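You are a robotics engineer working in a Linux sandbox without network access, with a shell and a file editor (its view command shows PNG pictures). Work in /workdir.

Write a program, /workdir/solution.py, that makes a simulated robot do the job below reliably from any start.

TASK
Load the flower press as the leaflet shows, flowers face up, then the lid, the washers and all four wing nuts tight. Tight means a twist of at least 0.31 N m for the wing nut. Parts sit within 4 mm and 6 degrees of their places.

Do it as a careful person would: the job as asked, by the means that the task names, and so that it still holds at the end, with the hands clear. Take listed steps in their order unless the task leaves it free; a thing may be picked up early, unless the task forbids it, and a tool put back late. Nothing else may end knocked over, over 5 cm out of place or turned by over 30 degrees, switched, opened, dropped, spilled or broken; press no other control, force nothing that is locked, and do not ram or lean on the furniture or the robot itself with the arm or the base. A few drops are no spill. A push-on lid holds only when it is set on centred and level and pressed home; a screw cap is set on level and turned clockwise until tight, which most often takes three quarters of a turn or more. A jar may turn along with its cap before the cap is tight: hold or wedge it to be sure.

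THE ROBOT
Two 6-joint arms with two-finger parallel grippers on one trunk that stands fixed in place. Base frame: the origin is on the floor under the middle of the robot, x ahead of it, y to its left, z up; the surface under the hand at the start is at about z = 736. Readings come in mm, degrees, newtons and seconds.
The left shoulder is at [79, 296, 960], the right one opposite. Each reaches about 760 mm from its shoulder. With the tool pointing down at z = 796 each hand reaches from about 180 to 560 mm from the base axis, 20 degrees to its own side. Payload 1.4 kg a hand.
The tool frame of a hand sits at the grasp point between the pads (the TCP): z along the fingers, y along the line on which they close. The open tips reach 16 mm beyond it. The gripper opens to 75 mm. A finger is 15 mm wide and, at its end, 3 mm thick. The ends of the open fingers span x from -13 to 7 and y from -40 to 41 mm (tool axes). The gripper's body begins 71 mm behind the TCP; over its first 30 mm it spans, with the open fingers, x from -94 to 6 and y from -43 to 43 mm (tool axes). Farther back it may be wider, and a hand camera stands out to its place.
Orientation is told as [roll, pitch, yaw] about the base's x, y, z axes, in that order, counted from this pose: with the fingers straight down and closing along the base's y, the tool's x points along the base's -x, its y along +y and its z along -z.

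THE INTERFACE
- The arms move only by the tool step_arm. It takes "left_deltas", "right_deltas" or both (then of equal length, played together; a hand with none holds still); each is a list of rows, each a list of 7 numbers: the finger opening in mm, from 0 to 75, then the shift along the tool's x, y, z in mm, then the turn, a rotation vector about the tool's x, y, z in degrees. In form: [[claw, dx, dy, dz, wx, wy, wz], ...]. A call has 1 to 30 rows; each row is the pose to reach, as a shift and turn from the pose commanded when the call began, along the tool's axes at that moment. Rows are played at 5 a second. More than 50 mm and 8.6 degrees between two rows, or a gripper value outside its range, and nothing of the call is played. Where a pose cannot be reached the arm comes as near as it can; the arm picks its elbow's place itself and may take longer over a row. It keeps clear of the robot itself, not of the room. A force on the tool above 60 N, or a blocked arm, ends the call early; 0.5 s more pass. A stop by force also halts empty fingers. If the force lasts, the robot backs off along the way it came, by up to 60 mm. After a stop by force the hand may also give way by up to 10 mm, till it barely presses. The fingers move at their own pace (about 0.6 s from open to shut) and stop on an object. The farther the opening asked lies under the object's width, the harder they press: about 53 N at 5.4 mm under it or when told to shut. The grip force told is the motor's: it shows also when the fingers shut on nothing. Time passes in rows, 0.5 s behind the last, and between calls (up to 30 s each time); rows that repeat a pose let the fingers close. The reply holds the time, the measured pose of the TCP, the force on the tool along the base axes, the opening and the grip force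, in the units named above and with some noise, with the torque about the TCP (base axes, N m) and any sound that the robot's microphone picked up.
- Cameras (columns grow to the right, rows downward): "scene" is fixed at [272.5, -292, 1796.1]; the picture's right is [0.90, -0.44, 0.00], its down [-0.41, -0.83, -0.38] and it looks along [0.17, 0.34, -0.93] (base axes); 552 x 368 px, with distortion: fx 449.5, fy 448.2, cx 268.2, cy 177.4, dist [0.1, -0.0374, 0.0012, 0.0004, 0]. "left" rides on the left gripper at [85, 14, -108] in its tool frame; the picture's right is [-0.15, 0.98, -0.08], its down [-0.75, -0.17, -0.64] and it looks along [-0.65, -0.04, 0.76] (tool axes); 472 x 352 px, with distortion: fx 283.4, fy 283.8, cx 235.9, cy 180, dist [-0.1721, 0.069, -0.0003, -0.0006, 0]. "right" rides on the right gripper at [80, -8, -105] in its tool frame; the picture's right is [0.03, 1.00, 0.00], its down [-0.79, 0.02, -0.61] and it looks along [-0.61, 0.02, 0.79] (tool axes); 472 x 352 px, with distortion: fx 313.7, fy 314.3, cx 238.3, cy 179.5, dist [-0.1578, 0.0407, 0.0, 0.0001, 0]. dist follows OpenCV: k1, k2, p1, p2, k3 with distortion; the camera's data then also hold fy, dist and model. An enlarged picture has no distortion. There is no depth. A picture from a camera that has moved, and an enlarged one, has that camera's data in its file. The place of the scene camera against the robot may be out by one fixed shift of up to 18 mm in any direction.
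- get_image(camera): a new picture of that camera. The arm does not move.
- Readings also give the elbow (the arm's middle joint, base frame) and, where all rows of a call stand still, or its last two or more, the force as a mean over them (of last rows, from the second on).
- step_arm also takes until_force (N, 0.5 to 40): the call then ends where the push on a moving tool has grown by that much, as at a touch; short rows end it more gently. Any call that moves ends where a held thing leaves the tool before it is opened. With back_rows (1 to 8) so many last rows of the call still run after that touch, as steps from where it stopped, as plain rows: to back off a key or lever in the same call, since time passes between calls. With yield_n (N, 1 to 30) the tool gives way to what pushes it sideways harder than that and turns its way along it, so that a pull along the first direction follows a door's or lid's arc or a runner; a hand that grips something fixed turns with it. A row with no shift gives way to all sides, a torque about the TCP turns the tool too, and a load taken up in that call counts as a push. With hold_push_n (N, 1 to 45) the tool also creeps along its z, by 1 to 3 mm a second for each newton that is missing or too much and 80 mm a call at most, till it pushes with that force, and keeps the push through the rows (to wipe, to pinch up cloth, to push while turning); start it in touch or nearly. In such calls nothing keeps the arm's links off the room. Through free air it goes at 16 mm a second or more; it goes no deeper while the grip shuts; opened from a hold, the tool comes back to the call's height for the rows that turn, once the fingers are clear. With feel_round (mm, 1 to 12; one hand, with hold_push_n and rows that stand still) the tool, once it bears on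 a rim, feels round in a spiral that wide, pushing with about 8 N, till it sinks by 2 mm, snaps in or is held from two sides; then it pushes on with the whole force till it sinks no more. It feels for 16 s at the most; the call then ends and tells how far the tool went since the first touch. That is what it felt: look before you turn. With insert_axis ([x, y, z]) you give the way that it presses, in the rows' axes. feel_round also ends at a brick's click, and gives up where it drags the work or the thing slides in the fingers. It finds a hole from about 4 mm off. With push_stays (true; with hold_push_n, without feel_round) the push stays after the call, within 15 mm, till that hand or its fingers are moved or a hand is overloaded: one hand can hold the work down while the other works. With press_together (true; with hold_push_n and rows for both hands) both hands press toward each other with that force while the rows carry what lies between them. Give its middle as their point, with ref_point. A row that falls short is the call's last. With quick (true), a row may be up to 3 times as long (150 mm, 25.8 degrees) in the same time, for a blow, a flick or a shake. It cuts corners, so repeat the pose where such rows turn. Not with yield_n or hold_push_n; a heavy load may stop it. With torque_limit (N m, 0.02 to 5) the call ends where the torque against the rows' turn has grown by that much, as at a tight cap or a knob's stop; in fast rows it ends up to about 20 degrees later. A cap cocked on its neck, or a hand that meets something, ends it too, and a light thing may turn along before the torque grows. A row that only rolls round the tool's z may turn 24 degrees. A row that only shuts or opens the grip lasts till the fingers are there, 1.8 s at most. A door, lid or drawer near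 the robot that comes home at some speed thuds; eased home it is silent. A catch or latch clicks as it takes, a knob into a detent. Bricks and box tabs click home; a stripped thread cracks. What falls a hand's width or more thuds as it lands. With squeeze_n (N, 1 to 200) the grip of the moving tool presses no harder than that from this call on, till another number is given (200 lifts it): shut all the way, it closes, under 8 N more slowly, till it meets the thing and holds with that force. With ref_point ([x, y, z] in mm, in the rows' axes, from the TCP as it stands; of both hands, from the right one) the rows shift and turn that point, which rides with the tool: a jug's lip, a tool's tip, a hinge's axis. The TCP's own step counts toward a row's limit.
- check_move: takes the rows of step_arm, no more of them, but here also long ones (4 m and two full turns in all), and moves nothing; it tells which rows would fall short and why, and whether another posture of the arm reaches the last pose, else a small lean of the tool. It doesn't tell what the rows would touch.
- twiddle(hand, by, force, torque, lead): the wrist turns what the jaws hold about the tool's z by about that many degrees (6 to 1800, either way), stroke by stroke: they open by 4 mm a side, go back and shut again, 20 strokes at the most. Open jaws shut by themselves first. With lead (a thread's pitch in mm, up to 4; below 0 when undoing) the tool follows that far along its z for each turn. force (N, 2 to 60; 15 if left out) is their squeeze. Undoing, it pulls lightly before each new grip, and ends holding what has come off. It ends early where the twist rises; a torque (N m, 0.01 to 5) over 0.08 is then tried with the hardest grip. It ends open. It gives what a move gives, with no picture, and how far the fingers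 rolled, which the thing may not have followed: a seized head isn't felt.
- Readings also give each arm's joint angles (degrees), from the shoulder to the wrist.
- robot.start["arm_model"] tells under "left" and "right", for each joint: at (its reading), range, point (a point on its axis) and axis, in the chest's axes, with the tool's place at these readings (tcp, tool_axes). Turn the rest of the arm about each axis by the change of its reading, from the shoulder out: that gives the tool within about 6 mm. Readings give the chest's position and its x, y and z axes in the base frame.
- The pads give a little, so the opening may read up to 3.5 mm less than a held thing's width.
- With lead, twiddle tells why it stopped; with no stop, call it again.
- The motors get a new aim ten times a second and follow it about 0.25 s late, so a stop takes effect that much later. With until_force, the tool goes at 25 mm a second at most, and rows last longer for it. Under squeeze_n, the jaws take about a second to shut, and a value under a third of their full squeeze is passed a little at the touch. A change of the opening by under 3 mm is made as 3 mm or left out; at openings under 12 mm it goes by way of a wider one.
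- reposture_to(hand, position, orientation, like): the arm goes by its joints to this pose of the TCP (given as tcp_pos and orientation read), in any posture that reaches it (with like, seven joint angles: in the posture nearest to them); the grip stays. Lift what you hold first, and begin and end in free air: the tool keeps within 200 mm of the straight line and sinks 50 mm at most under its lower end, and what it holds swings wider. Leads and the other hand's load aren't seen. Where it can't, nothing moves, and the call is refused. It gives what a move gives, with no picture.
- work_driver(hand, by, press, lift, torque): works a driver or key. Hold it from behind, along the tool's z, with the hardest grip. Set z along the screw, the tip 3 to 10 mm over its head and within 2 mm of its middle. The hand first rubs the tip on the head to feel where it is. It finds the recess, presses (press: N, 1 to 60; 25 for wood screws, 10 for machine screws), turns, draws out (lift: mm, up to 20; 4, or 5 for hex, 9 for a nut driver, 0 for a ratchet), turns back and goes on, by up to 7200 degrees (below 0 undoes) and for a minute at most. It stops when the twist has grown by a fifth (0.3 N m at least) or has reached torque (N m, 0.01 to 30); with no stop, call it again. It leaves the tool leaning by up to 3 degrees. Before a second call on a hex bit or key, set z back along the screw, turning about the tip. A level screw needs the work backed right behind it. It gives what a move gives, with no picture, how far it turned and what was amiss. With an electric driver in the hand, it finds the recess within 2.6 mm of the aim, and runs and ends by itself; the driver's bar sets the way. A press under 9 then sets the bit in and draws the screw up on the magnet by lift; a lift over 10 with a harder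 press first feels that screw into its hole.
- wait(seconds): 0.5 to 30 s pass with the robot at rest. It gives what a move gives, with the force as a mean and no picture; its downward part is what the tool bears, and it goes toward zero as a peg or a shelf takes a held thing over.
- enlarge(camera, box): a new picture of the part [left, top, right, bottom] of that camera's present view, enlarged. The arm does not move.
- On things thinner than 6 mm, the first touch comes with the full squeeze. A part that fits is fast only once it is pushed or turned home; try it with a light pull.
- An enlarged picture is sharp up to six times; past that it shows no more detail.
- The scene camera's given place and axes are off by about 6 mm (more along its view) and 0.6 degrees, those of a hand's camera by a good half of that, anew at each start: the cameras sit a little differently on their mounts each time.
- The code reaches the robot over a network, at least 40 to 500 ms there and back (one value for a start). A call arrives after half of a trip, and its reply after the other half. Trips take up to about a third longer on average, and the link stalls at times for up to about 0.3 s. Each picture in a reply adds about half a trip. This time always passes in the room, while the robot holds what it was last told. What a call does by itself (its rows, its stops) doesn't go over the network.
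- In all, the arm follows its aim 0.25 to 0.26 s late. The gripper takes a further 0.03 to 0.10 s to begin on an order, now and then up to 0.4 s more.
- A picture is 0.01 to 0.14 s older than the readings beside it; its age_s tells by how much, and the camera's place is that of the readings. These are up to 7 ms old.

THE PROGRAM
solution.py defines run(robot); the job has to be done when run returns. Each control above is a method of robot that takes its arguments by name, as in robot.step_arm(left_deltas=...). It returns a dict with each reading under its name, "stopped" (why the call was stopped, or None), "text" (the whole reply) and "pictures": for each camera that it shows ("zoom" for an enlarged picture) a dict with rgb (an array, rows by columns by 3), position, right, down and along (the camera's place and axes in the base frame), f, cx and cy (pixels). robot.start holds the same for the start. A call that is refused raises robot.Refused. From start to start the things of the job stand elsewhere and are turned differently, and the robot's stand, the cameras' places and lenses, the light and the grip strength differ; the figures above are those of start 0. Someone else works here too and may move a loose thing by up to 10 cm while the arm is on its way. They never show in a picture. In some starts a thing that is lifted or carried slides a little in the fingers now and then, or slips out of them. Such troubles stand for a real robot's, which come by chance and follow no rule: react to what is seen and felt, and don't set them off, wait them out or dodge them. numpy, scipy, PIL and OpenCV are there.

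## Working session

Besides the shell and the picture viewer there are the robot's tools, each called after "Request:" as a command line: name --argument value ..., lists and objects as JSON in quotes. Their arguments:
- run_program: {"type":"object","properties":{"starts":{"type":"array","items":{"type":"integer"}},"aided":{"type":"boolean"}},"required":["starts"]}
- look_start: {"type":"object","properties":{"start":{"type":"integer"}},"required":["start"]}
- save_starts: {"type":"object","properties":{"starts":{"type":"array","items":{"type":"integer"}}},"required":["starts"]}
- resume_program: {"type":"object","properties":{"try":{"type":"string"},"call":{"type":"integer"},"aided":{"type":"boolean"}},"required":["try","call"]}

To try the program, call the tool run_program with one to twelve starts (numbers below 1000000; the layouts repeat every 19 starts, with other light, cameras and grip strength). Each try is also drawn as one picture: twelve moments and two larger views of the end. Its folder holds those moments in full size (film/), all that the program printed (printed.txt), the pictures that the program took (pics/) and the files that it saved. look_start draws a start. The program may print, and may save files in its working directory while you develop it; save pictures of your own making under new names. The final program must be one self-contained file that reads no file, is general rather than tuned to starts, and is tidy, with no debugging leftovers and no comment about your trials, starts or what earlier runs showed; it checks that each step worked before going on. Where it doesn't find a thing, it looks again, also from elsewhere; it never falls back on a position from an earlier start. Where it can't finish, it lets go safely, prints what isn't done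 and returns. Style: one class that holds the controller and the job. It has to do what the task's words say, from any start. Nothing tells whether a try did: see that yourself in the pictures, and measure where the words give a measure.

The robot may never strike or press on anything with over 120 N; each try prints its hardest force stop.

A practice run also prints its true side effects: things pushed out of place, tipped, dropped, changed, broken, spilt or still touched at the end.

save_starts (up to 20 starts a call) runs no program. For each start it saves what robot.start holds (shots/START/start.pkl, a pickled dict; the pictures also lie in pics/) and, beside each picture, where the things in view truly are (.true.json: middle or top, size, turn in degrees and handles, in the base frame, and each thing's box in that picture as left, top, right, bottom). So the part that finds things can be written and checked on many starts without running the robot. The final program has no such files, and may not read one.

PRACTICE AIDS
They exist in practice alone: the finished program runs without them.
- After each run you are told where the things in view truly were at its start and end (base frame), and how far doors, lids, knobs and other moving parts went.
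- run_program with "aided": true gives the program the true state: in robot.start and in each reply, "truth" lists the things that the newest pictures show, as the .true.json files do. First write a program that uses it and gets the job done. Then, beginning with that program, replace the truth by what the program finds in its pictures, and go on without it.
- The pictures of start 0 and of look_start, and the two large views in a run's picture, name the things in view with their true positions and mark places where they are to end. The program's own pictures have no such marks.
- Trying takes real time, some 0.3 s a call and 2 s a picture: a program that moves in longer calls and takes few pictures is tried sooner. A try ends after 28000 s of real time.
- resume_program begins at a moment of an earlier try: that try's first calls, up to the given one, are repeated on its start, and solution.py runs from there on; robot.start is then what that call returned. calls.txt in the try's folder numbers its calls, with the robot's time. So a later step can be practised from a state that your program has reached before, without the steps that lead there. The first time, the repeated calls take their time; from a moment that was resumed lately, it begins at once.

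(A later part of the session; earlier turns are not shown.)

```bash
cd /workdir; cat dev/harness.py
```

```text
import sys,pickle,os,time,glob,traceback
from fp import *
np.set_printoptions(precision=2,suppress=True,linewidth=200)
T0=time.time()
class Dev(FlowerPress):
    budget=600; marked=0; between=1100
    def __init__(s,robot,resume=None):
        global T0; T0=time.time()
        if resume:
            s.__dict__.update(pickle.load(open('/workdir/runs/'+resume,'rb'))); s.robot=robot
            if 'left_tcp_pos' in robot.start: s.now=robot.start
            for a in s.arms: a.load=np.zeros(6)+a.load*(np.ndim(a.load)>0)
        else:
            super().__init__(robot); s.n=0; s.truth0=robot.start.get('truth'); s.key='%.0f_%.0f_%.0f'%tuple(s.scene_pose[:3,3])
        s.vfile=open('views.pkl','ab')
    def call(s,control,**kw):
        if time.time()-T0>Dev.budget or (Dev.budget<1e9 and time.time()-max(T0,Dev.marked)>Dev.between) or (Dev.budget<1e9 and os.path.exists('/workdir/STOP')): Dev.budget=1e9; raise KeyError('dev budget')
        s.n+=1
        r=super().call(control,**kw)
        if r.get('truth'): s.truth=r['truth']
        if control not in('enlarge','get_image'):
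            odd=[l for l in r['text'].split('\n') if not l.startswith(('stops so far','time_s','left_','right_','chest','left joints','right joints'))]
            if odd: print('  [%d %s]'%(s.n,control),odd)
        return r
    def look(s,*a,**k):
        v=super().look(*a,**k); v.n=s.n; v.truth=getattr(s,'truth',None)
        d=dict(v.__dict__); d.pop('rgb'); pickle.dump(d,s.vfile); s.vfile.flush(); return v
    def mark(s,name):
        s.call('wait',seconds=0.5); Dev.marked=time.time()
        pickle.dump({k:v for k,v in s.__dict__.items() if k not in('robot','vfile')},open(f'ck_{s.n}.pkl','wb')); print('CK',name,s.n,'t=%.0f real=%.0f'%(s.now['time_s'],time.time()-T0))
    def calibrate(s):
        f=f'/workdir/cache/{s.key}.pkl'
        if os.path.exists(f):
            d=pickle.load(open(f,'rb')); s.table=d['table']; s.table_tone=d['tone']
            for a in s.arms: a.offset,a.foot,a.mount=d[a.name]; s.anchor(a); s.park(a)
        else:
            super().calibrate()
            d=dict(table=s.table,tone=s.table_tone,**{a.name:(a.offset,a.foot,a.mount) for a in s.arms})
            pickle.dump(d,open(s.key+'.cal','wb'))
            try: pickle.dump(d,open(f,'wb'))
            except OSError: pass
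    def job(s,first=0,last=6):
        try:
            for f in [s.calibrate,s.get_to_know,s.arrange,s.load_cards,s.close_press,s.fasten][first:last]: f(); s.mark('STEP '+f.__name__)
            s.withdraw(); print('SUCCESS')
        except Exception: traceback.print_exc(file=sys.stdout); s.mark('fail')
    def see(s):
        s.call('get_image',camera='scene'); T=list(s.truth)
        for c in('left','right'):
            s.call('get_image',camera=c); T+=[t for t in s.truth if not any(t['name']==u['name'] and norm(np.array(t['centre'])-u['centre'])<3 for u in T)]
        s.truth=T
    def tp(s,name,near=None):
        s.see(); t=s.true(name,near,True)[0]; print('   T',t['name'],t['centre'],t['yaw'],t['tilt']); return np.array(t['centre']),t['yaw']
    def ft(s,a): return np.r_[s.now.get(a.name+'_mean force',s.now[a.name+'_force']),s.now[a.name+'_ft_torque']]
    def true(s,name,near=None,fresh=False):
        T=[t for t in (s.truth if fresh else s.truth0) if name in t['name'] and ('tray' in name or 'tray' not in t['name'])]
        if near is not None: T.sort(key=lambda t:norm(np.array(t['centre'][:2])-near[:2]))
        return T
def views(run):
    out={}; f=open(f'/workdir/runs/{run}/views.pkl','rb'); pics=sorted(glob.glob(f'/workdir/runs/{run}/pics/*zoom.png'),key=lambda p:int(os.path.basename(p).split('_')[0]))
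    while True:
        try: d=pickle.load(f)
        except EOFError:
            for v,p in zip(list(out.values())[::-1],pics[::-1]): v.file=p
            return out
        out[d['n']]=LazyView(run=run,**d)
class LazyView(Record):
    def __getattr__(s,k):
        if k!='rgb': raise AttributeError(k)
        s.rgb=cv2.imread(s.file)[...,::-1].copy(); return s.rgb
def offline(run,ck=None):
    f=f'/workdir/runs/{run}/ck_{ck}.pkl' if ck else min(glob.glob(f'/workdir/runs/{run}/ck_*.pkl'),key=lambda f:int(f.split('_')[-1][:-4]))
    s=Dev.__new__(Dev); s.__dict__.update(pickle.load(open(f,'rb')))
    for a in s.arms: a.load=np.zeros(6)
    return s
def grid(v,frame,half,pitch,step):
    "picture on the xy plane of frame; rows x, columns y, grid lines every step"
    n=[int(2*h/pitch) for h in half]
    im=np.ascontiguousarray(FlowerPress.rectify(v,frame@pose(None,[-half[0],-half[1],0]),n,pitch)[...,::-1]); o=im.copy()
    for a in np.arange(-(max(half)//step),max(half)//step+1)*step:
        r,c=int(round((a+half[0])/pitch)),int(round((a+half[1])/pitch))
        cv2.line(o,(0,r),(n[1],r),(255,255,0)); cv2.line(o,(c,0),(c,n[0]),(255,255,0))
        for i in(im,o): cv2.putText(i,'%g'%a,(0,r),0,0.35,(0,0,255)); cv2.putText(i,'%g'%a,(c,10),0,0.35,(0,0,255))
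    return cv2.addWeighted(im,.7,o,.3,0)
def overlay(s,v,things,z=1):
    im=cv2.resize(np.ascontiguousarray(v.rgb[...,::-1]),None,fx=z,fy=z)
    for t in things:
        for p in s.project(v,s.outline(t,v)[0]): cv2.circle(im,tuple((((p+.5)*z-.5)*16).astype(int)),8,(0,255,0),-1,cv2.LINE_AA,4)
    return im
def label(im,t):
    cv2.putText(im,t,(2,12),0,.45,(0,0,255)); return im
def from_truth(s,t):
    n=t['name']; kind='base' if 'base' in n else 'lid' if 'lid' in n else 'washer' if 'washer' in n else 'nut' if 'nut' in n else 'card'
    return s.make_thing(kind,pose(spin(t['yaw']),np.array(t['centre'])-UP*t['size'][2]/2),n.split()[0] if kind=='card' else None)
```

```bash
cd /workdir && cat src/00_head.py src/10_arm.py src/20_motion.py src/30_camera.py
```

```text
"""Loads a flower press as its leaflet shows and tightens the four wing nuts.

Lengths are in mm and angles in degrees. A pose is a 4 x 4 matrix.
"""
from contextlib import suppress
from functools import cache
from itertools import permutations, product
from types import SimpleNamespace as Record

import cv2
import numpy as np
from scipy import ndimage, sparse
from scipy.spatial import ConvexHull
from scipy.spatial.transform import Rotation

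UP = np.array([0.0, 0.0, 1.0])
DOWN = np.diag([-1.0, 1.0, -1.0])
JOINTS = [0, 1, 3, 4, 5, 6]


def rot(vector):
    """Rotation matrix of a rotation vector."""
    return cv2.Rodrigues(np.radians(np.asarray(vector, float)))[0]


def rotvec(matrix):
    """Rotation vector of a rotation matrix."""
    return np.degrees(Rotation.from_matrix(matrix[:3, :3]).as_rotvec())


def spin(angle):
    """Rotation about the vertical."""
    return rot([0, 0, angle])


def pose(rotation=None, place=(0, 0, 0)):
    result = np.eye(4)
    if rotation is not None:
        result[:3, :3] = rotation[:3, :3]
    result[:3, 3] = place
    return result


def inverse(frame):
    return pose(frame[:3, :3].T, -frame[:3, :3].T @ frame[:3, 3])


def apply(frame, points):
    return np.asarray(points, float) @ frame[:3, :3].T + frame[:3, 3]


def shifted(frame, shift):
    return pose(frame, frame[:3, 3] + shift)


def nudged(frame, change):
    """The pose after a shift and a turn about its own origin, both in the outer axes."""
    return pose(rot(change[3:6]) @ frame[:3, :3], frame[:3, 3] + change[:3])


def gap(goal, frame):
    """The change that nudges a pose to the goal."""
    return np.r_[goal[:3, 3] - frame[:3, 3], rotvec(goal[:3, :3] @ frame[:3, :3].T)]


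def bearing(vector):
    return float(np.degrees(np.arctan2(vector[1], vector[0])))


def lean(frame):
    """Angle between a pose's z and the vertical."""
    return float(np.degrees(np.arccos(np.clip(frame[2, 2], -1, 1))))


def wrap(angle, period=360):
    return (angle + period / 2) % period - period / 2


def norm(vectors):
    return np.linalg.norm(vectors, axis=-1)


def unit(vectors):
    return vectors / (norm(vectors)[..., None] + 1e-12)


def blur(image, sigma):
    return cv2.GaussianBlur(image, (0, 0), sigma)


def disc(radius):
    return cv2.getStructuringElement(cv2.MORPH_ELLIPSE, (2 * int(radius) + 1,) * 2)


def solid(points):
    """A convex part: its corners and the planes that bound it."""
    points = np.array(list(points), float)
    return Record(points=points, planes=np.unique(ConvexHull(points).equations.round(5), axis=0))


def block(length, width, low, high, x=0.0, y=0.0):
    return solid(product((x - length / 2, x + length / 2), (y - width / 2, y + width / 2), (low, high)))


def post(x, y, *profile):
    """An upright round part from pairs of radius and height."""
    angles = np.radians(np.arange(0, 360, 15))
    return solid((x + r * np.cos(a), y + r * np.sin(a), z) for r, z in profile for a in angles)


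class FlowerPress:
    """The controller and the job."""

    def __init__(self, robot):
        self.robot = robot
        self.now = robot.start
        self.lenses = robot.start["pictures"]
        self.left = self.make_arm("left", 1)
        self.right = self.make_arm("right", -1)
        self.arms = (self.left, self.right)
        self.table = 742.0
        self.table_tone = {}
        self.scale = 0.975
        self.things = []
        self.fitted = []
        self.faces = []
        self.press = self.card_tray = self.tray_home = None
        self.scene_pose = self.camera_pose(self.lenses["scene"])
    # ------------------------------------------------------------------ arm model

    PLAY = np.array([0.17, 0.06, 0.02, 0.04, 0.07, 0.06])
    STIFFNESS = np.array([1.4, 1.4, 1.4, 0.17, 0.17, 0.15])
    BULGES = [(-44, 0, -250), (7, 64, -66), (7, -64, -66), (-94, 55, -80), (-94, -55, -80), (0, 0, 0)]
    TRUNK_FRONT, FOLDED = 167.0, 157.0

    def make_arm(self, name, side):
        """Closed-form geometry from the arm's model, and the state that is kept of it."""
        model = self.now["arm_model"][name]
        chest = np.array(self.now["chest position"]).round()
        points = np.array(model["point"])[JOINTS] + chest
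        axes = np.array(model["axis"])[JOINTS]
        tool = pose(rot(rotvec(np.array(model["tool_axes"]).T)), model["tcp"] + chest)
        wrist = points[5] + axes[5] * ((points[4] - points[5]) @ axes[5])
        shoulder = np.r_[points[0, :2], points[1, 2]]
        arm = Record(
            name=name, side=side, shoulder=shoulder, range=np.array(model["range"])[JOINTS],
            links=norm(np.diff([shoulder, *points[1:4], wrist], axis=0)),
            crank=tool[:3, :3].T @ (tool[:3, 3] - wrist), zero=np.zeros(6),
            sign=np.sign([axes[0, 2], 1, 1, 1, axes[4] @ np.cross(tool[:3, 2], axes[3]),
                          -axes[5] @ tool[:3, 2]]),
            offset=np.zeros(6), foot=np.eye(4), play=np.zeros(6), kick=np.full((6, 2), 2.0),
            claw=float(self.now[name + "_opening"]), load=np.zeros(6), held=None, parked=False)
        arm.zero = np.array(model["at"])[JOINTS] - self.joints_for(arm, tool)[0]
        arm.q = self.read_joints(arm)
        arm.aim = self.chain(arm, arm.q)[0]
        arm.told_mount = inverse(arm.aim) @ self.camera_pose(self.lenses[name])
        arm.mount = arm.told_mount
        return arm

    @staticmethod
    def chain(arm, q):
        """Tool pose, joint axes and a point on each axis."""
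        angle = (q - arm.zero) * arm.sign
        facing = spin(angle[0])
        points = [arm.shoulder, arm.shoulder + facing[:, 0] * arm.links[0]]
        for k in (1, 2, 3):
            link = facing @ rot([0, angle[1:k + 1].sum() - 180, 0])
            points.append(points[-1] - link[:, 2] * arm.links[k])
        hand = link @ rot([angle[4], 0, 0]) @ spin(angle[5]) @ DOWN
        axes = np.array([UP, facing[:, 1], facing[:, 1], facing[:, 1], link[:, 0], -hand[:, 2]])
        return (pose(hand, points[-1] + hand @ arm.crank), axes * arm.sign[:, None],
                np.array(points + points[-1:]))

    @staticmethod
    def joints_for(arm, tool):
        """Joint angles for a tool pose, and how far they are from the arm's limits."""
        wrist = tool[:3, 3] - tool[:3, :3] @ arm.crank - arm.shoulder
        hand = spin(-bearing(wrist)) @ tool[:3, :3] @ DOWN
        pitch = np.arctan2(hand[0, 2], hand[2, 2])
        stub, upper, fore, last = arm.links
        out = norm(wrist[:2]) - stub + last * np.sin(pitch)
        high = wrist[2] + last * np.cos(pitch)
        stretch = (out ** 2 + high ** 2 - upper ** 2 - fore ** 2) / (2 * upper * fore)
        elbow = np.arccos(np.clip(stretch, -1, 1))
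        lean = np.arctan2(out, high) - np.arctan2(fore * np.sin(elbow), upper + fore * np.cos(elbow))
        angles = np.degrees([lean, elbow, pitch + np.pi - lean - elbow,
                             -np.arcsin(np.clip(hand[1, 2], -1, 1)), np.arctan2(hand[1, 0], hand[1, 1])])
        q = np.r_[bearing(wrist), angles] * arm.sign + arm.zero
        return q, min(*(q - arm.range[:, 0]), *(arm.range[:, 1] - q), (1 - stretch) * 100)

    @staticmethod
    def jacobian(axes, points, place):
        """Shift of a place and turn, per degree about each axis."""
        return np.vstack([np.radians(np.cross(axes, place - points)).T, axes.T])

    def joint_loads(self, arm, q):
        """Torque of the arm's own weight about each joint, in N m."""
        tool, axes, points = self.chain(arm, q)
        places = np.vstack([(points[:4] + points[1:5]) / 2, points[5], apply(tool, [-35, 0, -95])])
        weights = np.array([0, 1.4, 1.0, 0.45, 0.4, 0.6])[:, None] * 9.81e-3
        beyond = np.triu(np.ones((6, 6)))
        lever = beyond @ (weights * places) - (beyond @ weights) * points
        return lever[:, 0] * axes[:, 1] - lever[:, 1] * axes[:, 0]

    def sag(self, arm, q):
        """How far each link hangs beyond its motor."""
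        load = self.joint_loads(arm, q)
        return load * [0, 0.012, 0, 0.5, 0.4, 0] + np.tanh(20 * load) * [0, 0, 0, 0.11, 0.08, 0]

    def friction(self, arm, q):
        """Half-width and middle of the band of aims within which each joint stays put."""
        load = self.joint_loads(arm, q)
        width = [0.4, 0.5, 0.65, 0.6, 0.6, 0.63] + np.abs(load) * [0, 0.085, 0, 0.3, 0.8, 0]
        middle = -load * [0, 0.012, 0.05, 0, 0, 0] + self.effort(arm, q, arm.load)
        return width, middle

    def effort(self, arm, q, load):
        """The lead of the joints' aims with which the tool exerts a force and a torque."""
        tool, axes, points = self.chain(arm, q)
        return (np.cross(axes, tool[:3, 3] - points) @ load[:3] / 1000 + axes @ load[3:]) / self.STIFFNESS

    def read_pose(self, arm):
        turn = Rotation.from_euler("xyz", self.now[arm.name + "_orientation"], degrees=True)
        return pose(turn.as_matrix() @ DOWN, self.now[arm.name + "_tcp_pos"])

    def read_joints(self, arm):
        """Motor angles from the joint readings and the read tool pose together."""
        q = np.array(self.now[arm.name + "_joint angles"])[JOINTS]
        tool, axes, points = self.chain(arm, q)
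        trust = np.repeat([10.0, 15.0], 3)
        slope = self.jacobian(axes, points, tool[:3, 3]) * trust[:, None]
        error = gap(self.read_pose(arm), tool) * trust
        return q + np.linalg.solve(slope.T @ slope + 625 * np.eye(6), slope.T @ error)

    def link_angles(self, arm):
        return arm.q + arm.play + self.sag(arm, arm.q)

    def hand(self, arm):
        """Where the tool truly is, by the calibrated model."""
        return arm.foot @ self.chain(arm, self.link_angles(arm) + arm.offset)[0]

    def solve(self, arm, tool):
        """Motor angles that truly bring the tool to a pose, and their room to the limits."""
        q, room = self.joints_for(arm, inverse(arm.foot) @ tool)
        q = q - arm.offset - self.sag(arm, q)
        bulges = apply(tool, self.BULGES)
        before_trunk = np.where(bulges[:, 2] < 1000, bulges[:, 0] - self.TRUNK_FRONT, np.inf).min() / 3
        return q, min(room + 2, before_trunk, self.FOLDED - q[2], *(q - arm.range[:, 0]), *(arm.range[:, 1] - q))

    def opening(self, arm):
        return self.now[arm.name + "_opening"]

    @staticmethod
    def aimed(place, yaw=0.0, pitch=0.0, roll=0.0, point=(0, 0, 0)):
        """Tool pose with its given point at a place; pitch leans the fingers away from the camera."""
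        turn = spin(yaw) @ rot([0, -pitch, 0]) @ rot([roll, 0, 0]) @ DOWN
        return pose(turn, np.asarray(place, float) - turn @ point)
    # ------------------------------------------------------------------ motion

    def call(self, control, **arguments):
        """Uses one of the robot's controls and takes in its readings."""
        reply = getattr(self.robot, control)(**arguments)
        if "left_tcp_pos" in reply:
            self.now = reply
            for arm in self.arms:
                self.follow(arm, self.read_joints(arm))
        return reply

    def follow(self, arm, q):
        """Tracks on which side of its gear play each link lies."""
        arm.play = np.clip(arm.play - (q - arm.q), -self.PLAY, self.PLAY)
        arm.q = q

    @staticmethod
    def row(arm, claw, tool):
        return [claw, *gap(inverse(arm.aim) @ tool, np.eye(4)).tolist()]

    def send(self, arm, aims, claws=None, **options):
        """Plays joint aims as rows of step_arm; tells whether all were played."""
        claws = np.clip(np.atleast_1d(arm.claw if claws is None else claws), 0, 75)
        rows = [(arm.claw, arm.aim)]
        for claw, q in zip(np.pad(claws, (0, len(aims)), "edge"), aims):
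            last = rows[-1][1]
            step = gap(self.chain(arm, np.clip(q, *(arm.range + [0.3, -0.3]).T))[0], last)
            count = int(max(norm(step[:3]) / 140, norm(step[3:]) / 24)) + 1
            rows += [(float(claw), nudged(last, step * k / count)) for k in range(1, count + 1)]
            if norm(step[:3]) > 49 or norm(step[3:]) > 8.4:
                options["quick"] = True
        for first in range(1, len(rows), 30):
            batch = rows[first:first + 30]
            deltas = [self.row(arm, claw, tool) for claw, tool in batch]
            reply = self.call("step_arm", **{arm.name + "_deltas": deltas}, **options)
            arm.claw, arm.aim = batch[-1]
            if reply["stopped"] or " short" in reply["text"]:
                self.anchor(arm)
                return False
        return True

    def track(self, arm, path, claw=None, dwell=2, **options):
        """Follows a path of motor angles, with each aim leading by that joint's friction."""
        path = np.vstack([arm.q, path])
        pace = np.diff(path, axis=0)
        way = np.clip(pace / 0.08, -1, 1)
        way = np.vstack([way[:1] * 0.9, np.clip(way[:-1] + way[1:], -1, 1), way[-1:]])
        bands = [self.friction(arm, q) for q in path]
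        aims = [q + middle + width * sense for q, (width, middle), sense in zip(path, bands, way)]
        aims += aims[-1:] * dwell + [path[-1] + bands[-1][1]]
        play = arm.play
        if not self.send(arm, aims, claw, **options):
            return False
        gone = np.cumsum(np.abs(pace) + 1e-6, axis=0)
        driven = path[1:] + (arm.q - path[-1]) * gone / gone[-1]
        arm.q, arm.play = path[0], play
        for q in driven:
            self.follow(arm, q)
        return True

    def line(self, arm, start, goal, step):
        """Link angles along a straight move, by at most so many mm a row."""
        change = gap(goal, start)
        count = int(max(norm(change[:3]) / step, norm(change[3:]) / min(step / 2.5, 20)) + 0.999)
        return [self.solve(arm, nudged(start, change * k / count))[0] for k in range(1, count + 1)]

    @staticmethod
    def arc(start, goal, pace=1.0):
        """Motor angles along a move that is straight in the joints and eases in and out."""
        count = int(np.ceil(max(*np.abs(goal - start) / [5, 5, 6, 8, 8, 13] / pace, 1)))
        share = np.arange(1, count + 1) / count
        return list(start + np.outer(share - 0.07 * np.sin(2 * np.pi * share), goal - start))

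    def drive(self, arm, path, claw=None, **options):
        """Takes the links along a path, with the motors ahead by their gears' play."""
        lead, motors = -arm.play, []
        for before, q in zip([arm.q + arm.play] + path, path):
            lead = np.clip(lead + 4 * (q - before), -self.PLAY, self.PLAY)
            motors.append(q + lead)
        return self.track(arm, motors or [arm.q], claw, **options)

    def move(self, arm, *goals, claw=None, step=20.0, **options):
        """Straight moves through the goals."""
        legs = zip([self.hand(arm), *goals], goals)
        return self.drive(arm, [q for leg in legs for q in self.line(arm, *leg, step)], claw, **options)

    def swing(self, arm, goal, claw=None):
        return self.drive(arm, self.arc(arm.q, self.solve(arm, goal)[0]), claw)

    def raised(self, arm, tool):
        """The pose lifted clear of all things and kept within reach; what is held is carried low."""
        points = apply(tool, self.hand_points(self.opening(arm), arm.held))
        floor = np.full(len(points), self.table + (35 if arm.held else 100))
        for other in self.others(arm.held):
            top = apply(other.frame, self.corners(other))[:, 2].max()
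            floor = np.maximum(floor, top + 14 - np.maximum(self.outside(other, points) - 40, 0))
        tool = shifted(tool, UP * max(0.0, (floor - points[:, 2]).max()))
        while self.solve(arm, tool)[0][2] < 12:
            tool = shifted(tool, 5 * unit((arm.shoulder - tool[:3, 3]) * [1, 1, 0]))
        return tool

    def travel(self, arm, goal, claw=None):
        """Brings a hand to a pose once the other has made room."""
        if not self.other(arm).parked:
            self.park(self.other(arm))
        return self.cross(arm, goal, claw)

    def cross(self, arm, goal, claw=None):
        """Goes up, across everything on the table and down to a pose."""
        arm.parked = False
        start, end = self.raised(arm, self.hand(arm)), self.raised(arm, goal)
        path = self.line(arm, self.hand(arm), start, 15)
        claws = None if claw is None else [arm.claw] * len(path) + [claw]
        for q in self.arc(self.solve(arm, start)[0], self.solve(arm, end)[0], 0.6 if arm.held else 1.0):
            tool = arm.foot @ self.chain(arm, q + self.sag(arm, q) + arm.offset)[0]
            path.append(self.solve(arm, self.raised(arm, tool))[0])
        return self.drive(arm, path + self.line(arm, end, goal, 15), claws)

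    def park(self, arm):
        place = [230, arm.side * 330, self.table] if arm.held else [250, arm.side * 430, 960]
        goal = self.aimed(place)
        if arm.held:
            goal = self.raised(arm, pose(spin(-bearing(-self.hand(arm)[:, 0])) @ self.hand(arm)[:3, :3], place))
        arm.parked = self.cross(arm, goal)

    def other(self, arm):
        return self.right if arm is self.left else self.left

    def anchor(self, arm):
        """Commands the pose in which the hand is, so that its aim is known again."""
        arm.aim = self.read_pose(arm)
        with suppress(self.robot.Refused):
            self.call("reposture_to", hand=arm.name, like=self.now[arm.name + "_joint angles"],
                      position=self.now[arm.name + "_tcp_pos"], orientation=self.now[arm.name + "_orientation"])

    def settle(self, arm, goal, point=(0, 0, 0), within=(0.4, 0.4, 0.6), angle=(1.0, 1.0, 0.6), tries=10):
        """Inches a point of the tool to its goal by short kicks that just overcome stiction."""
        offset = pose(None, point)
        scale = np.r_[np.broadcast_to(within, 3), np.broadcast_to(angle, 3)]
        for attempt in range(tries + 1):
            error = gap(goal @ offset, self.hand(arm) @ offset) / scale
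            if np.abs(error).max() < 1 or attempt == tries:
                return np.abs(error).max() < 1
            tool, axes, points = self.chain(arm, arm.q)
            slope = self.jacobian(axes, points, apply(tool, point)) / scale[:, None]
            wanted = self.fewest_joints(slope, error)
            sense = np.sign(wanted)
            wanted = wanted + np.abs(sense) * arm.play + sense * self.PLAY
            if np.abs(wanted).max() > 1.2:
                self.track(arm, [arm.q + wanted])
                continue
            width, middle = self.friction(arm, arm.q)
            which = (np.arange(6), (sense > 0).astype(int))
            before, rest = arm.q, arm.q + middle + wanted / 2
            kick = sense * (width * arm.kick[which] + 1.5 * np.abs(wanted))
            self.send(arm, [before + middle, before + middle + kick, rest])
            went = (arm.q - before) * sense
            short = np.abs(wanted) - went
            change = np.where(went < 0.05, np.maximum(short, 0.15), short) * np.abs(sense)
            arm.kick[which] = np.clip(arm.kick[which] + 0.9 * change / width, 1.0, 3.6)

    @staticmethod
    def fewest_joints(slope, error):
        """A joint step that removes most of an error while it stirs few and light joints."""
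        cost = 0.03 + (0.07 * norm(slope.T)) ** 2
        best = (np.inf, None)
        for used in list(product((0, 1), repeat=6))[1:]:
            part = slope * used
            step = np.linalg.solve(part.T @ part + 0.2 * np.eye(6), part.T @ error)
            best = min(best, (norm(part @ step - error) ** 2 + cost @ used, step), key=lambda pair: pair[0])
        return best[1]

    def grip(self, arm, claw, rows=4, **options):
        """Moves the fingers alone."""
        rest = arm.q + self.friction(arm, arm.q)[1]
        self.send(arm, [rest] * rows, claw, **options)
        return self.opening(arm)
    # ------------------------------------------------------------------ pictures

    @staticmethod
    def camera_pose(picture):
        axes = np.array([picture["right"], picture["down"], picture["along"]]).T
        return pose(rot(rotvec(axes)), picture["position"])

    def look(self, arm=None, points=None):
        """An undistorted picture from a hand or the scene camera, enlarged to frame the points."""
        name = arm.name if arm else "scene"
        lens = self.lenses[name]
        tool = self.hand(arm) if arm else None
        frame = tool @ arm.mount if arm else self.scene_pose
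        size = np.array(lens["rgb"].shape[1::-1])
        low, high = np.zeros(2), size
        if points is not None:
            seen = apply(inverse(frame), points)
            flat = np.clip(seen[:, :2] / np.maximum(seen[:, 2:], 10), -1.1, 1.1)
            square = (flat ** 2).sum(1, keepdims=True)
            pixels = flat * (1 + lens["dist"][0] * square + lens["dist"][1] * square ** 2) * lens["f"]
            pixels = np.clip(pixels + [lens["cx"], lens["cy"]], 0, size)
            span = size * np.clip((np.ptp(pixels, axis=0) / size).max(), 1 / 6, 1)
            low = np.clip((pixels.min(0) + pixels.max(0) - span) / 2, 0, size - span)
            high = low + span
        box = [int(round(edge)) for edge in (*low, *high)]
        picture = self.call("enlarge", camera=name, box=box)["pictures"]["zoom"]
        return Record(rgb=np.asarray(picture["rgb"]), f=picture["f"], frame=frame, tool=tool, name=name,
                      centre=np.array([picture["cx"], picture["cy"]]),
                      angles=self.link_angles(arm) if arm else None, opening=self.opening(arm) if arm else None)

    @staticmethod
    def around(place, radius):
        """Points that span a ball."""
        return np.asarray(place, float) + radius * np.vstack([np.eye(3), -np.eye(3)])

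    @staticmethod
    def project(view, points):
        seen = (np.asarray(points, float) - view.frame[:3, 3]) @ view.frame[:3, :3]
        return seen[..., :2] / np.maximum(seen[..., 2:], 1.0) * view.f + view.centre

    @staticmethod
    def rays(view, pixels):
        flat = (np.asarray(pixels, float) - view.centre) / view.f
        return flat @ view.frame[:3, :2].T + view.frame[:3, 2]

    def lift(self, view, pixels, height):
        """The points at a height that these pixels show."""
        rays = self.rays(view, pixels)
        return view.frame[:3, 3] + rays * (height - view.frame[2, 3]) / rays[..., 2:]

    @staticmethod
    def rectify(view, plane, shape, pitch, image=None):
        """The picture as it lies on a plane: rows along the plane's x, columns along its y."""
        seen = inverse(view.frame) @ plane
        lens = np.array([[view.f, 0, view.centre[0]], [0, view.f, view.centre[1]], [0, 0, 1]])
        warp = lens @ np.c_[seen[:3, 1] * pitch, seen[:3, 0] * pitch, seen[:3, 3]]
        flat = cv2.warpPerspective(view.rgb if image is None else image, warp, tuple(shape[::-1]),
                                   flags=cv2.INTER_LINEAR | cv2.WARP_INVERSE_MAP)
        rows, columns = np.ogrid[:shape[0], :shape[1]]
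        flat[warp[2, 0] * columns + warp[2, 1] * rows + warp[2, 2] <= 0] = 0
        return flat

    def tone(self, view):
        """Redness and blueness against the bare table, and the logarithm of the brightness."""
        if not hasattr(view, "tone"):
            red, green, blue = np.log(view.rgb.astype(np.float32) + 10).transpose(2, 0, 1)
            view.tone = np.dstack([red - green, blue - green, (red + green + blue) / 3])
        return view.tone - self.table_tone.get(view.name, 0)

    def peer(self, arm, place, distance, yaw=None, slant=0):
        """Puts a hand's camera so far from a place, as steeply above it as the arm allows."""
        spot = apply(arm.mount, distance * unit(np.array([0, -0.25, 1])))
        hinge = unit(np.cross(place - arm.shoulder, UP))
        choices = []
        for tilt, turn in product(range(slant, 75, 6), range(-180, 180, 15)):
            tool = pose(rot(hinge * tilt), place) @ self.aimed([0, 0, 0], turn, -24, point=spot)
            q, room = self.solve(arm, tool)
            points = apply(tool, self.hand_points(75))
            if room > 4 and points[:, 2].min() > self.table + 100 and np.abs(points[:, 1]).max() < 600:
                wrong_way = 0 if yaw is None else abs(wrap(turn - yaw, 180))
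                choices.append((tilt + wrong_way + 0.04 * np.abs(q - arm.q).sum() - 0.3 * min(room, 20), tool))
        return bool(choices) and self.travel(arm, min(choices, key=lambda choice: choice[0])[1], claw=75)
```

```bash
cd /workdir && cat src/35_shapes.py src/50_fit.py src/52_leaflet.py
```

```text
    # ------------------------------------------------------------------ shapes

    # The kit at a scale of one; each origin is in the middle of the underside.
    STUDS = np.array([[1, 1], [-1, -1], [1, -1], [-1, 1]]) * [52.1, 29.05]
    BOARD, CARD, LID, WASHER, STUD_TOP, DOWEL_TOP = 19.25, 4.0, 8.75, 3.0, 74.0, 46.2
    THREAD = [(3, 50.5), (3, 72.3), (2, STUD_TOP)]
    WING = [(5.5, 2), (12, 4), (16, 10), (15.6, 17), (10.5, 18), (5.5, 8.3)]
    NUT_RESTS = [(0, 0), (96, 0), (96, -20), (96, 20), (118, 0)]
    TRAY_FLOOR, TRAY_TOP = 3.5, 13.5

    def make_thing(self, kind, frame, face=None):
        if kind == "base":
            parts = [solid([(0, 0, 0), *block(159.1, 95.4, 2, self.BOARD).points]),
                     block(159.1, 95.4, self.BOARD, self.BOARD + 0.02)]
            parts += [post(x, y, *profile) for x, y in self.STUDS
                      for profile in ([(2.66, self.BOARD), (2.66, 50.5)], self.THREAD)]
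            parts += [post(x, 0, (3.75, self.BOARD), (3.75, 45.2), (3, self.DOWEL_TOP)) for x in (-65.3, 65.3)]
        elif kind == "stud":
            parts = [post(0, 0, *self.THREAD), post(0, 0, (2, self.STUD_TOP), (2, self.STUD_TOP + 0.02))]
        elif kind == "card":
            parts = [block(120, 50, 0, self.CARD), block(120, 50, self.CARD, self.CARD + 0.02)]
        elif kind == "lid":
            parts = [block(160, 96, 0, self.LID), block(160, 96, self.LID, self.LID + 0.02),
                     post(0, 0, (11, self.LID), (11, 26.5)), post(0, 0, (11, 26.5), (12.9, 28.5), (12.9, 32.6), (12.4, 33.4))]
            parts += [post(x, y, (3.55, self.LID + 0.02), (3.55, self.LID + 0.04)) for x, y in self.STUDS]
        elif kind == "washer":
            parts = [post(0, 0, (8.5, 0), (9.1, 0.5), (9.1, 2.2), (8.5, self.WASHER))]
            parts += [post(0, 0, (r, self.WASHER), (r, self.WASHER + 0.02)) for r in (4, 8.5)]
        else:
            parts = [post(0, 0, (7.4, 0), (6.1, 9)), post(0, 0, (3.85, 9), (3.85, 9.02))]
            parts += [solid((side * r, y, z) for r, z in self.WING for y in (-1.5, 1.5)) for side in (-1, 1)]
        return Record(kind=kind, face=face, parts=parts, frame=frame, scale=self.scale, rests=[(0, 0)], tried=[],
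                      tight=False)

    def make_tray(self, frame, length, width):
        parts = [block(length, width, 0, self.TRAY_FLOOR)]
        for side in (-1, 1):
            parts.append(block(5, width, 0, self.TRAY_TOP, x=side * (length / 2 - 2.5)))
            parts.append(block(length, 5, 0, self.TRAY_TOP, y=side * (width / 2 - 2.5)))
        if frame[1, 3] < 50:
            parts.append(block(8, 0.76 * width, 0, self.TRAY_TOP, x=-14))
        return Record(kind="tray", face=None, parts=parts, frame=frame, scale=1.0, tried=[])

    def hand_at(self, tool, claw):
        return Record(parts=self.hand_parts(round(claw)), frame=tool, scale=1.0)

    @staticmethod
    @cache
    def hand_parts(claw):
        """The fingers and the gripper's body, in the tool's axes."""
        levels = [(13.8, -5, 3), (-10, -29, 5.5), (-66, -86, 27)]
        fingers = [solid((x, side * (claw / 2 + y), z) for z, back, thick in pair for x in (back, 7.3) for y in (0, thick))
                   for side in (-1, 1) for pair in zip(levels, levels[1:])]
        return fingers + [block(100, 100, -101, -64, x=-44)]

    @staticmethod
    @cache
    def hand_edges(claw):
        z = np.r_[16, 16, 16, 16, 16:-45:-3]
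        back = np.r_[3, -1, -5, -9, np.interp(z[4:], [-45, -30, 16], [-70, -50, -12])]
        thick = np.interp(z, [-66, -10, 14], [27, 5.5, 3])
        side = [np.c_[x + 0 * z, claw / 2 + out * thick, z] for x in (7.3, back) for out in (0, 1)]
        body = [(x, y, z) for x, z in ((-100, -68), (6, -66), (72, -88), (105, -110)) for y in (0, 14, 28, 43)]
        side = np.vstack(side + body + [(6, claw / 2 + 27, -66), (-86, claw / 2 + 27, -66)])
        return np.vstack([side, side * [1, -1, 1]])

    def hand_points(self, claw, held=None):
        """Points on the outside of the hand and of what it holds, in the tool's axes."""
        points = self.hand_edges(round(claw))
        return np.vstack([points, apply(held.grip, self.corners(held))]) if held else points

    @staticmethod
    def corners(thing):
        return np.vstack([part.points for part in thing.parts]) * thing.scale

    @staticmethod
    def hides(thing, eye, points, margin):
        """Which points the thing, grown by a margin, hides from the eye."""
        local = apply(inverse(thing.frame), np.vstack([eye, points])) / thing.scale
        hidden = np.zeros(len(points), bool)
        for part in thing.parts:
            outside = local @ part.planes[:, :3].T + part.planes[:, 3] - margin
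            fall = outside[0] - outside[1:] + 1e-9
            enters = np.where(fall > 0, outside[0] / fall, 0).max(1)
            leaves = np.where(fall < 0, outside[0] / fall, 1).min(1)
            hidden |= np.maximum(enters, 0) < np.minimum(leaves, 1)
        return hidden

    def in_sight(self, view, points):
        """Which points lie in the picture and clear of the hand."""
        pixels = self.project(view, points)
        seen = ((pixels > 3) & (pixels < np.array(view.rgb.shape[1::-1]) - 4)).all(1)
        if view.tool is not None:
            seen &= ~self.hides(self.hand_at(view.tool, view.opening), view.frame[:3, 3], points, 1.0)
        return seen

    @staticmethod
    def outside(thing, places):
        """How far places lie outside a thing's footprint; below zero within."""
        half = np.abs(np.vstack([part.points for part in thing.parts])[:, :2]).max(0) * thing.scale
        local = (np.asarray(places, float)[..., :2] - thing.frame[:2, 3]) @ spin(bearing(thing.frame[:, 0]))[:2, :2]
        beyond = np.abs(local) - half
        return norm(np.maximum(beyond, 0)) + np.minimum(beyond.max(-1), 0)

    def middle(self, thing):
        corners = self.corners(thing)
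        return apply(thing.frame, (corners.min(0) + corners.max(0)) / 2)

    @staticmethod
    def distance(thing, points):
        """About how near the nearest of the points comes to a thing; below zero within."""
        local = apply(inverse(thing.frame), points) / thing.scale
        return min((local @ part.planes[:, :3].T + part.planes[:, 3]).max(1).min() for part in thing.parts)

    def others(self, thing):
        """All known things but this one; what is fitted to the press goes where the press goes."""
        for part in self.fitted:
            if part is not thing:
                part.frame = self.press.frame @ part.seat
        fitted = [part for part in self.fitted if part.kind != "lid"]
        return [other for other in self.things + fitted if other is not thing]
    # ------------------------------------------------------------------ fitting shapes to pictures

    @staticmethod
    def sample(image, pixels):
        """The image's values at these pixels."""
        pixels = np.asarray(pixels, float)
        return np.stack([ndimage.map_coordinates(layer, [pixels[..., 1], pixels[..., 0]], order=1, mode="nearest")
                         for layer in np.atleast_3d(image).transpose(2, 0, 1)], -1)

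    def outline(self, thing, view, alone=False):
        """Points on the visible outlines of a thing's parts, and their outward normals in the picture."""
        points, normals = [], []
        for part in thing.parts:
            corners = apply(thing.frame, part.points * thing.scale)
            pixels = self.project(view, corners)
            ring = cv2.convexHull(pixels.astype(np.float32), returnPoints=False).ravel()
            ring = np.r_[ring, ring[0]]
            sides = np.diff(pixels[ring], axis=0)
            along = np.r_[0, np.cumsum(norm(sides))]
            count = int(np.clip(along[-1] / 5, 14, 500))
            marks = (np.arange(count) + 0.5) * along[-1] / count
            points.append(np.stack([np.interp(marks, along, axis) for axis in corners[ring].T], 1))
            normals.append(unit(sides[np.searchsorted(along, marks) - 1]) @ [[0, -1], [1, 0]])
        points, normals = np.vstack(points), np.vstack(normals)
        seen = self.in_sight(view, points) & ~self.hides(thing, view.frame[:3, 3], points, -0.05)
        for other in [] if alone else self.others(thing):
            if other.kind != "tray" and norm((other.frame - thing.frame)[:3, 3]) < 220:
                seen &= ~self.hides(other, view.frame[:3, 3], points, -0.7)
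        return points[seen], normals[seen]

    def edges_near(self, thing, view, reach):
        """For each outline point: how it moves with the thing, and the offsets and strengths of nearby edges."""
        points, normals = self.outline(thing, view)
        pixels = self.project(view, points)
        zoom = view.f / ((points - view.frame[:3, 3]) @ view.frame[:3, 2])
        step = max(0.6, reach * np.median(zoom) / 16) if len(zoom) else 1.0
        steps = np.arange(-19, 20) * step
        image = blur(view.rgb.astype(np.float32) + 10, max(0.8, 0.7 * step))
        lines = pixels[:, None] + normals[:, None] * steps[:, None]
        sideways = normals[:, None, ::-1] * [1, -1]
        colours = sum(self.sample(image, lines + sideways * aside) for aside in (-2, 0, 2)) / 3
        rise = (colours[:, 4:] - colours[:, :-4]) / ndimage.maximum_filter1d(colours, 11, axis=1)[:, 2:-2]
        change = norm(rise @ [[1.2, 0, 0.13], [-1.2, -1.2, 0.13], [0, 1.2, 0.13]])
        before, here, after = change[:, :-2], change[:, 1:-1], change[:, 2:]
        rest = np.clip((after - before) / (2 * np.abs(2 * here - before - after) + 1e-9), -0.5, 0.5)
        strength = here * ((here > before) & (here >= after))
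        flat = (pixels - view.centre) / view.f
        across = np.c_[normals, -(normals * flat).sum(1)] @ view.frame[:3, :3].T
        lever = points - thing.frame[:3, 3]
        slope = np.c_[across, np.radians(np.cross(lever, across)), (lever * across).sum(1), normals]
        return slope, (steps[3:-3] + rest * step) / zoom[:, None], strength, 1 / zoom

    def fit(self, thing, views, spread, reach=5.0, axes=np.eye(3)):
        """Moves a thing until its outline lies on edges of the pictures; returns the share that does.

        The spread tells how far it may be off: shift and turn in the given axes and, if given, scale.
        """
        spread = np.r_[spread, [0] * (7 - len(spread)), [0.5 * (len(views) > 1)] * 2 * len(views)] + 1e-5
        prior = np.diag(spread ** -2)
        prior[:6, :6] = np.kron(np.eye(2), axes[:3, :3]) @ prior[:6, :6] @ np.kron(np.eye(2), axes[:3, :3].T)
        frame, scale, change, support = thing.frame, thing.scale, np.zeros(len(spread)), 0.0
        for reach in (reach, reach / 2.5, min(reach / 5, 1.0)):
            slopes, offsets, strength, pixel = zip(*(self.edges_near(thing, view, reach) for view in views))
            own = sparse.block_diag([part[:, 7:] for part in slopes]).toarray()
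            slope = np.c_[np.vstack(slopes)[:, :7], own]
            offsets, strength, pixel = np.vstack(offsets), np.vstack(strength), np.concatenate(pixel)[:, None]
            if len(slope) < 12:
                return 0.0
            offsets = offsets + (slope[:, :7] @ change[:7])[:, None]
            clear = strength ** 2 / (strength ** 2 + 0.025 ** 2)
            merit = clear * (strength / (strength.max(1, keepdims=True) + 1e-9)) ** 0.7
            for width in reach * np.geomspace(0.5, 0.15, 10):
                width = np.maximum(width, np.maximum(0.8 * pixel, 0.2))
                miss = offsets - (slope @ change)[:, None]
                near = np.exp(-0.5 * (miss / width) ** 2)
                share = merit * near
                share /= share.sum(1, keepdims=True) + 0.15
                trust = min(1.0, 60 / len(slope)) / np.minimum(width[:, 0], 1.0) ** 2
                normal = slope.T * (share.sum(1) * trust) @ slope + prior
                change += np.linalg.solve(normal, slope.T @ ((share * miss).sum(1) * trust) - prior @ change)
            thing.frame, thing.scale = nudged(frame, change), scale * (1 + change[6])
            support = (clear * near ** 0.25).max(1).mean()
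            self.last = (slope, miss, share, near, clear)  # DEV
        return support

    def overhead(self, views, middle, half, pitch, screen=None):
        """One picture of the level plane through a place, from the views without the hand and a screening thing."""
        corner = np.asarray(middle, float) - np.r_[np.broadcast_to(half, 2), 0]
        shape = (2 * np.broadcast_to(half, 2) / pitch).astype(int)
        tone, weight = np.zeros((*shape, 3), np.float32), np.zeros(shape, np.float32)
        for view in views:
            free = np.ones(view.rgb.shape[:2], np.uint8)
            for thing in filter(None, (self.hand_at(view.tool, view.opening), screen)):
                for part in thing.parts:
                    pixels = self.project(view, apply(thing.frame, part.points * thing.scale))
                    cv2.fillConvexPoly(free, cv2.convexHull(pixels.astype(np.int32)), 0)
            free = cv2.erode(free, disc(view.f / 100), borderValue=1) * np.pad(free[1:-1, 1:-1], 1)
            inside = np.minimum(cv2.distanceTransform(free, cv2.DIST_L2, 3), 60) / 60
            smooth = blur(self.tone(view), max(0.3, 0.4 * pitch * view.f / norm(view.frame[:3, 3] - middle)))
            share = self.rectify(view, pose(None, corner), shape, pitch, inside) ** 3
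            tone += self.rectify(view, pose(None, corner), shape, pitch, smooth) * share[..., None]
            weight += share
        eye = views[0].frame[:3, 3] if len(views) == 1 else middle + 5000 * UP
        return Record(rgb=tone, tone=tone / (weight[..., None] + 1e-20), known=weight > 1e-5, name=None, tool=None,
                      frame=pose(np.array([[0, 1, 0], [1, 0, 0], [0, 0, -1]]), eye),
                      f=(eye[2] - corner[2]) / pitch, centre=(eye - corner)[1::-1] / pitch)

    def press_bulk(self):
        """The room that the press takes up, once it is known."""
        if not self.press:
            return None
        height = self.press.parts[1].points[:, 2].max()
        return Record(parts=[block(163, 99, 0, height)], frame=self.press.frame, scale=self.scale)

    def scan(self, thing, views, stances, half, count=4):
        """Likely poses of a thing within a distance of its last, best first.

        Its outline is slid over the edges in the views, in each of the given poses.
        """
        extent = norm(self.corners(thing)).max()
        pitch = np.clip(max(extent / 40, np.max(half) / 500), 0.5, 2.0)
        level = apply(stances[0], thing.parts[1].points.mean(0))[2]
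        low = thing is not self.press and max(frame[2, 3] for frame in stances) < self.table + 17
        top = self.overhead(views, np.r_[thing.frame[:2, 3], level], np.add(half, 1.5 * extent), pitch,
                            low and self.press_bulk())
        image = blur(top.tone * np.float32([1, 1, 0.3]), 0.8)
        rise = cv2.Sobel(image, cv2.CV_32F, 1, 0) + 1j * cv2.Sobel(image, cv2.CV_32F, 0, 1)
        power = (np.abs(rise) ** 2).sum(2)
        field = (rise ** 2).sum(2) / (cv2.dilate(power, disc(2)) + 0.1 ** 2)
        field *= ndimage.binary_erosion(top.known, iterations=3)
        size = int(1.5 * extent / pitch)
        last, found = thing.frame, []
        for thing.frame in stances:
            points, normals = self.outline(thing, top, alone=True)
            anchor = self.project(top, np.r_[thing.frame[:2, 3], level])
            cells = np.clip((self.project(top, points) - anchor).round().astype(int) + size, 0, 2 * size)
            kernel = np.zeros((2 * size + 1,) * 2, np.complex64)
            np.add.at(kernel, tuple(cells.T[::-1]), (normals @ [1, 1j]) ** 2 / len(points))
            score = cv2.filter2D(field.real, -1, kernel.real) + cv2.filter2D(field.imag, -1, kernel.imag)
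            for row, column in np.argwhere((score == cv2.dilate(score, np.ones((9, 9)))) & (score > 0.12)):
                place = self.lift(top, [column, row], level)
                if (np.abs(place[:2] - last[:2, 3]) < half).all():
                    found.append((score[row, column], pose(thing.frame, np.r_[place[:2], thing.frame[2, 3]])))
        best = []
        for score, thing.frame in sorted(found, key=lambda pair: -pair[0]):
            if len(best) < count and not self.clashes(thing):
                if all(self.apart(thing, thing.frame, other) > 0.2 * extent for _, other in best):
                    best.append((score, thing.frame))
        thing.frame = last
        return best

    def apart(self, thing, first, second):
        """How far a thing's ends are from each other in two poses, a half turn not counted."""
        reach = np.abs(self.corners(thing)).max(0) * [thing.kind != "washer", 0, 1]
        ends = np.array([reach, [0, 0, 0], reach * [-1, 1, 1]])
        return min(norm(apply(first, ends) - apply(second, order)).max() for order in (ends, ends[::-1]))
    # ------------------------------------------------------------------ the leaflet

    CELL = np.array([86.0, 79.0])

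    def read_leaflet(self):
        """The faces of the cards from the bottom of the stack up."""
        for (arm, y), distance in product(((self.left, 100), (self.right, 0)), (520, 560)):
            self.peer(arm, np.array([830, y, self.table + 135]), distance, 0, 54)
            likeness, sheet = self.find_leaflet(self.look(arm))
            self.peer(arm, np.array([830, y, self.table + 215]), distance, 0, 54)
            cells = [sheet @ pose(None, [*self.CELL * divmod(step - 1, 5), 0]) for step in (3, 5, 7)]
            corners = [(*self.CELL * corner, 0) for corner in product((0, 1), repeat=2)]
            pink, yellow = np.array([self.read_cell(self.look(arm, apply(cell, corners)), cell) for cell in cells]).T
            lead = min(np.diff(np.sort(pink))[-1], np.diff(np.sort(yellow))[-1])
            print('leaflet', likeness, pink, yellow)  # DEV
            if likeness > 0.55 and lead > 0.07 and pink.argmax() != yellow.argmax():
                flowers = [{pink.argmax(): "daisy", yellow.argmax(): "pansy"}.get(k, "fern") for k in range(3)]
                return ["spacer"] + [face for flower in flowers for face in (flower, "spacer")]
        raise RuntimeError("the leaflet could not be read")

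    def find_leaflet(self, view):
        """How well the leaflet's brown drawings are matched, and the pose of its first cell's corner."""
        pitch = 3.0
        pattern = np.zeros((self.CELL * [3, 5] / pitch).astype(int), np.float32)
        drawings = [(self.CELL * divmod(k, 5) + [56, 40], [19, 28], 0.4) for k in range(11)]
        for middle, half, depth in drawings + [([217, 158], [28, 40], 1), ([218, 315], [34, 56], 1)]:
            pattern[tuple(slice(int((m - h) / pitch), int((m + h) / pitch)) for m, h in zip(middle, half))] = depth
        warmth = self.tone(view) @ np.float32([1, -1, 0]) + 0.25
        found = []
        for x, yaw in product(range(600, 860, 20), range(-20, 21, 5)):
            turn = spin(yaw) @ rot([0, 120, 0]) @ np.diag([1, -1, -1])
            plane = pose(turn, [x, 50, self.table]) @ pose(None, [-330, -420, 0])
            flat = self.rectify(view, plane, (120, 280), pitch, warmth)
            _, score, _, (column, row) = cv2.minMaxLoc(cv2.matchTemplate(flat, pattern, cv2.TM_CCOEFF_NORMED))
            found.append((score, plane @ pose(None, [row * pitch, column * pitch, 0])))
        return max(found, key=lambda pair: pair[0])

    def read_cell(self, view, cell):
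        """How pink the pinkest and how yellow the yellowest patch in a cell's drawing is."""
        points = apply(cell, list(product(range(25, 60), range(5, 75), [0])))
        seen = self.in_sight(view, points)
        if seen.mean() < 0.7:
            return np.nan, np.nan
        tone = self.sample(blur(self.tone(view), 2), self.project(view, points[seen]))
        red, blue, _ = (tone - np.median(tone[tone[:, 2] >= np.percentile(tone[:, 2], 75)], axis=0)).T
        return np.percentile(red + blue, 94), np.percentile(-blue - 0.5 * red, 94)
```

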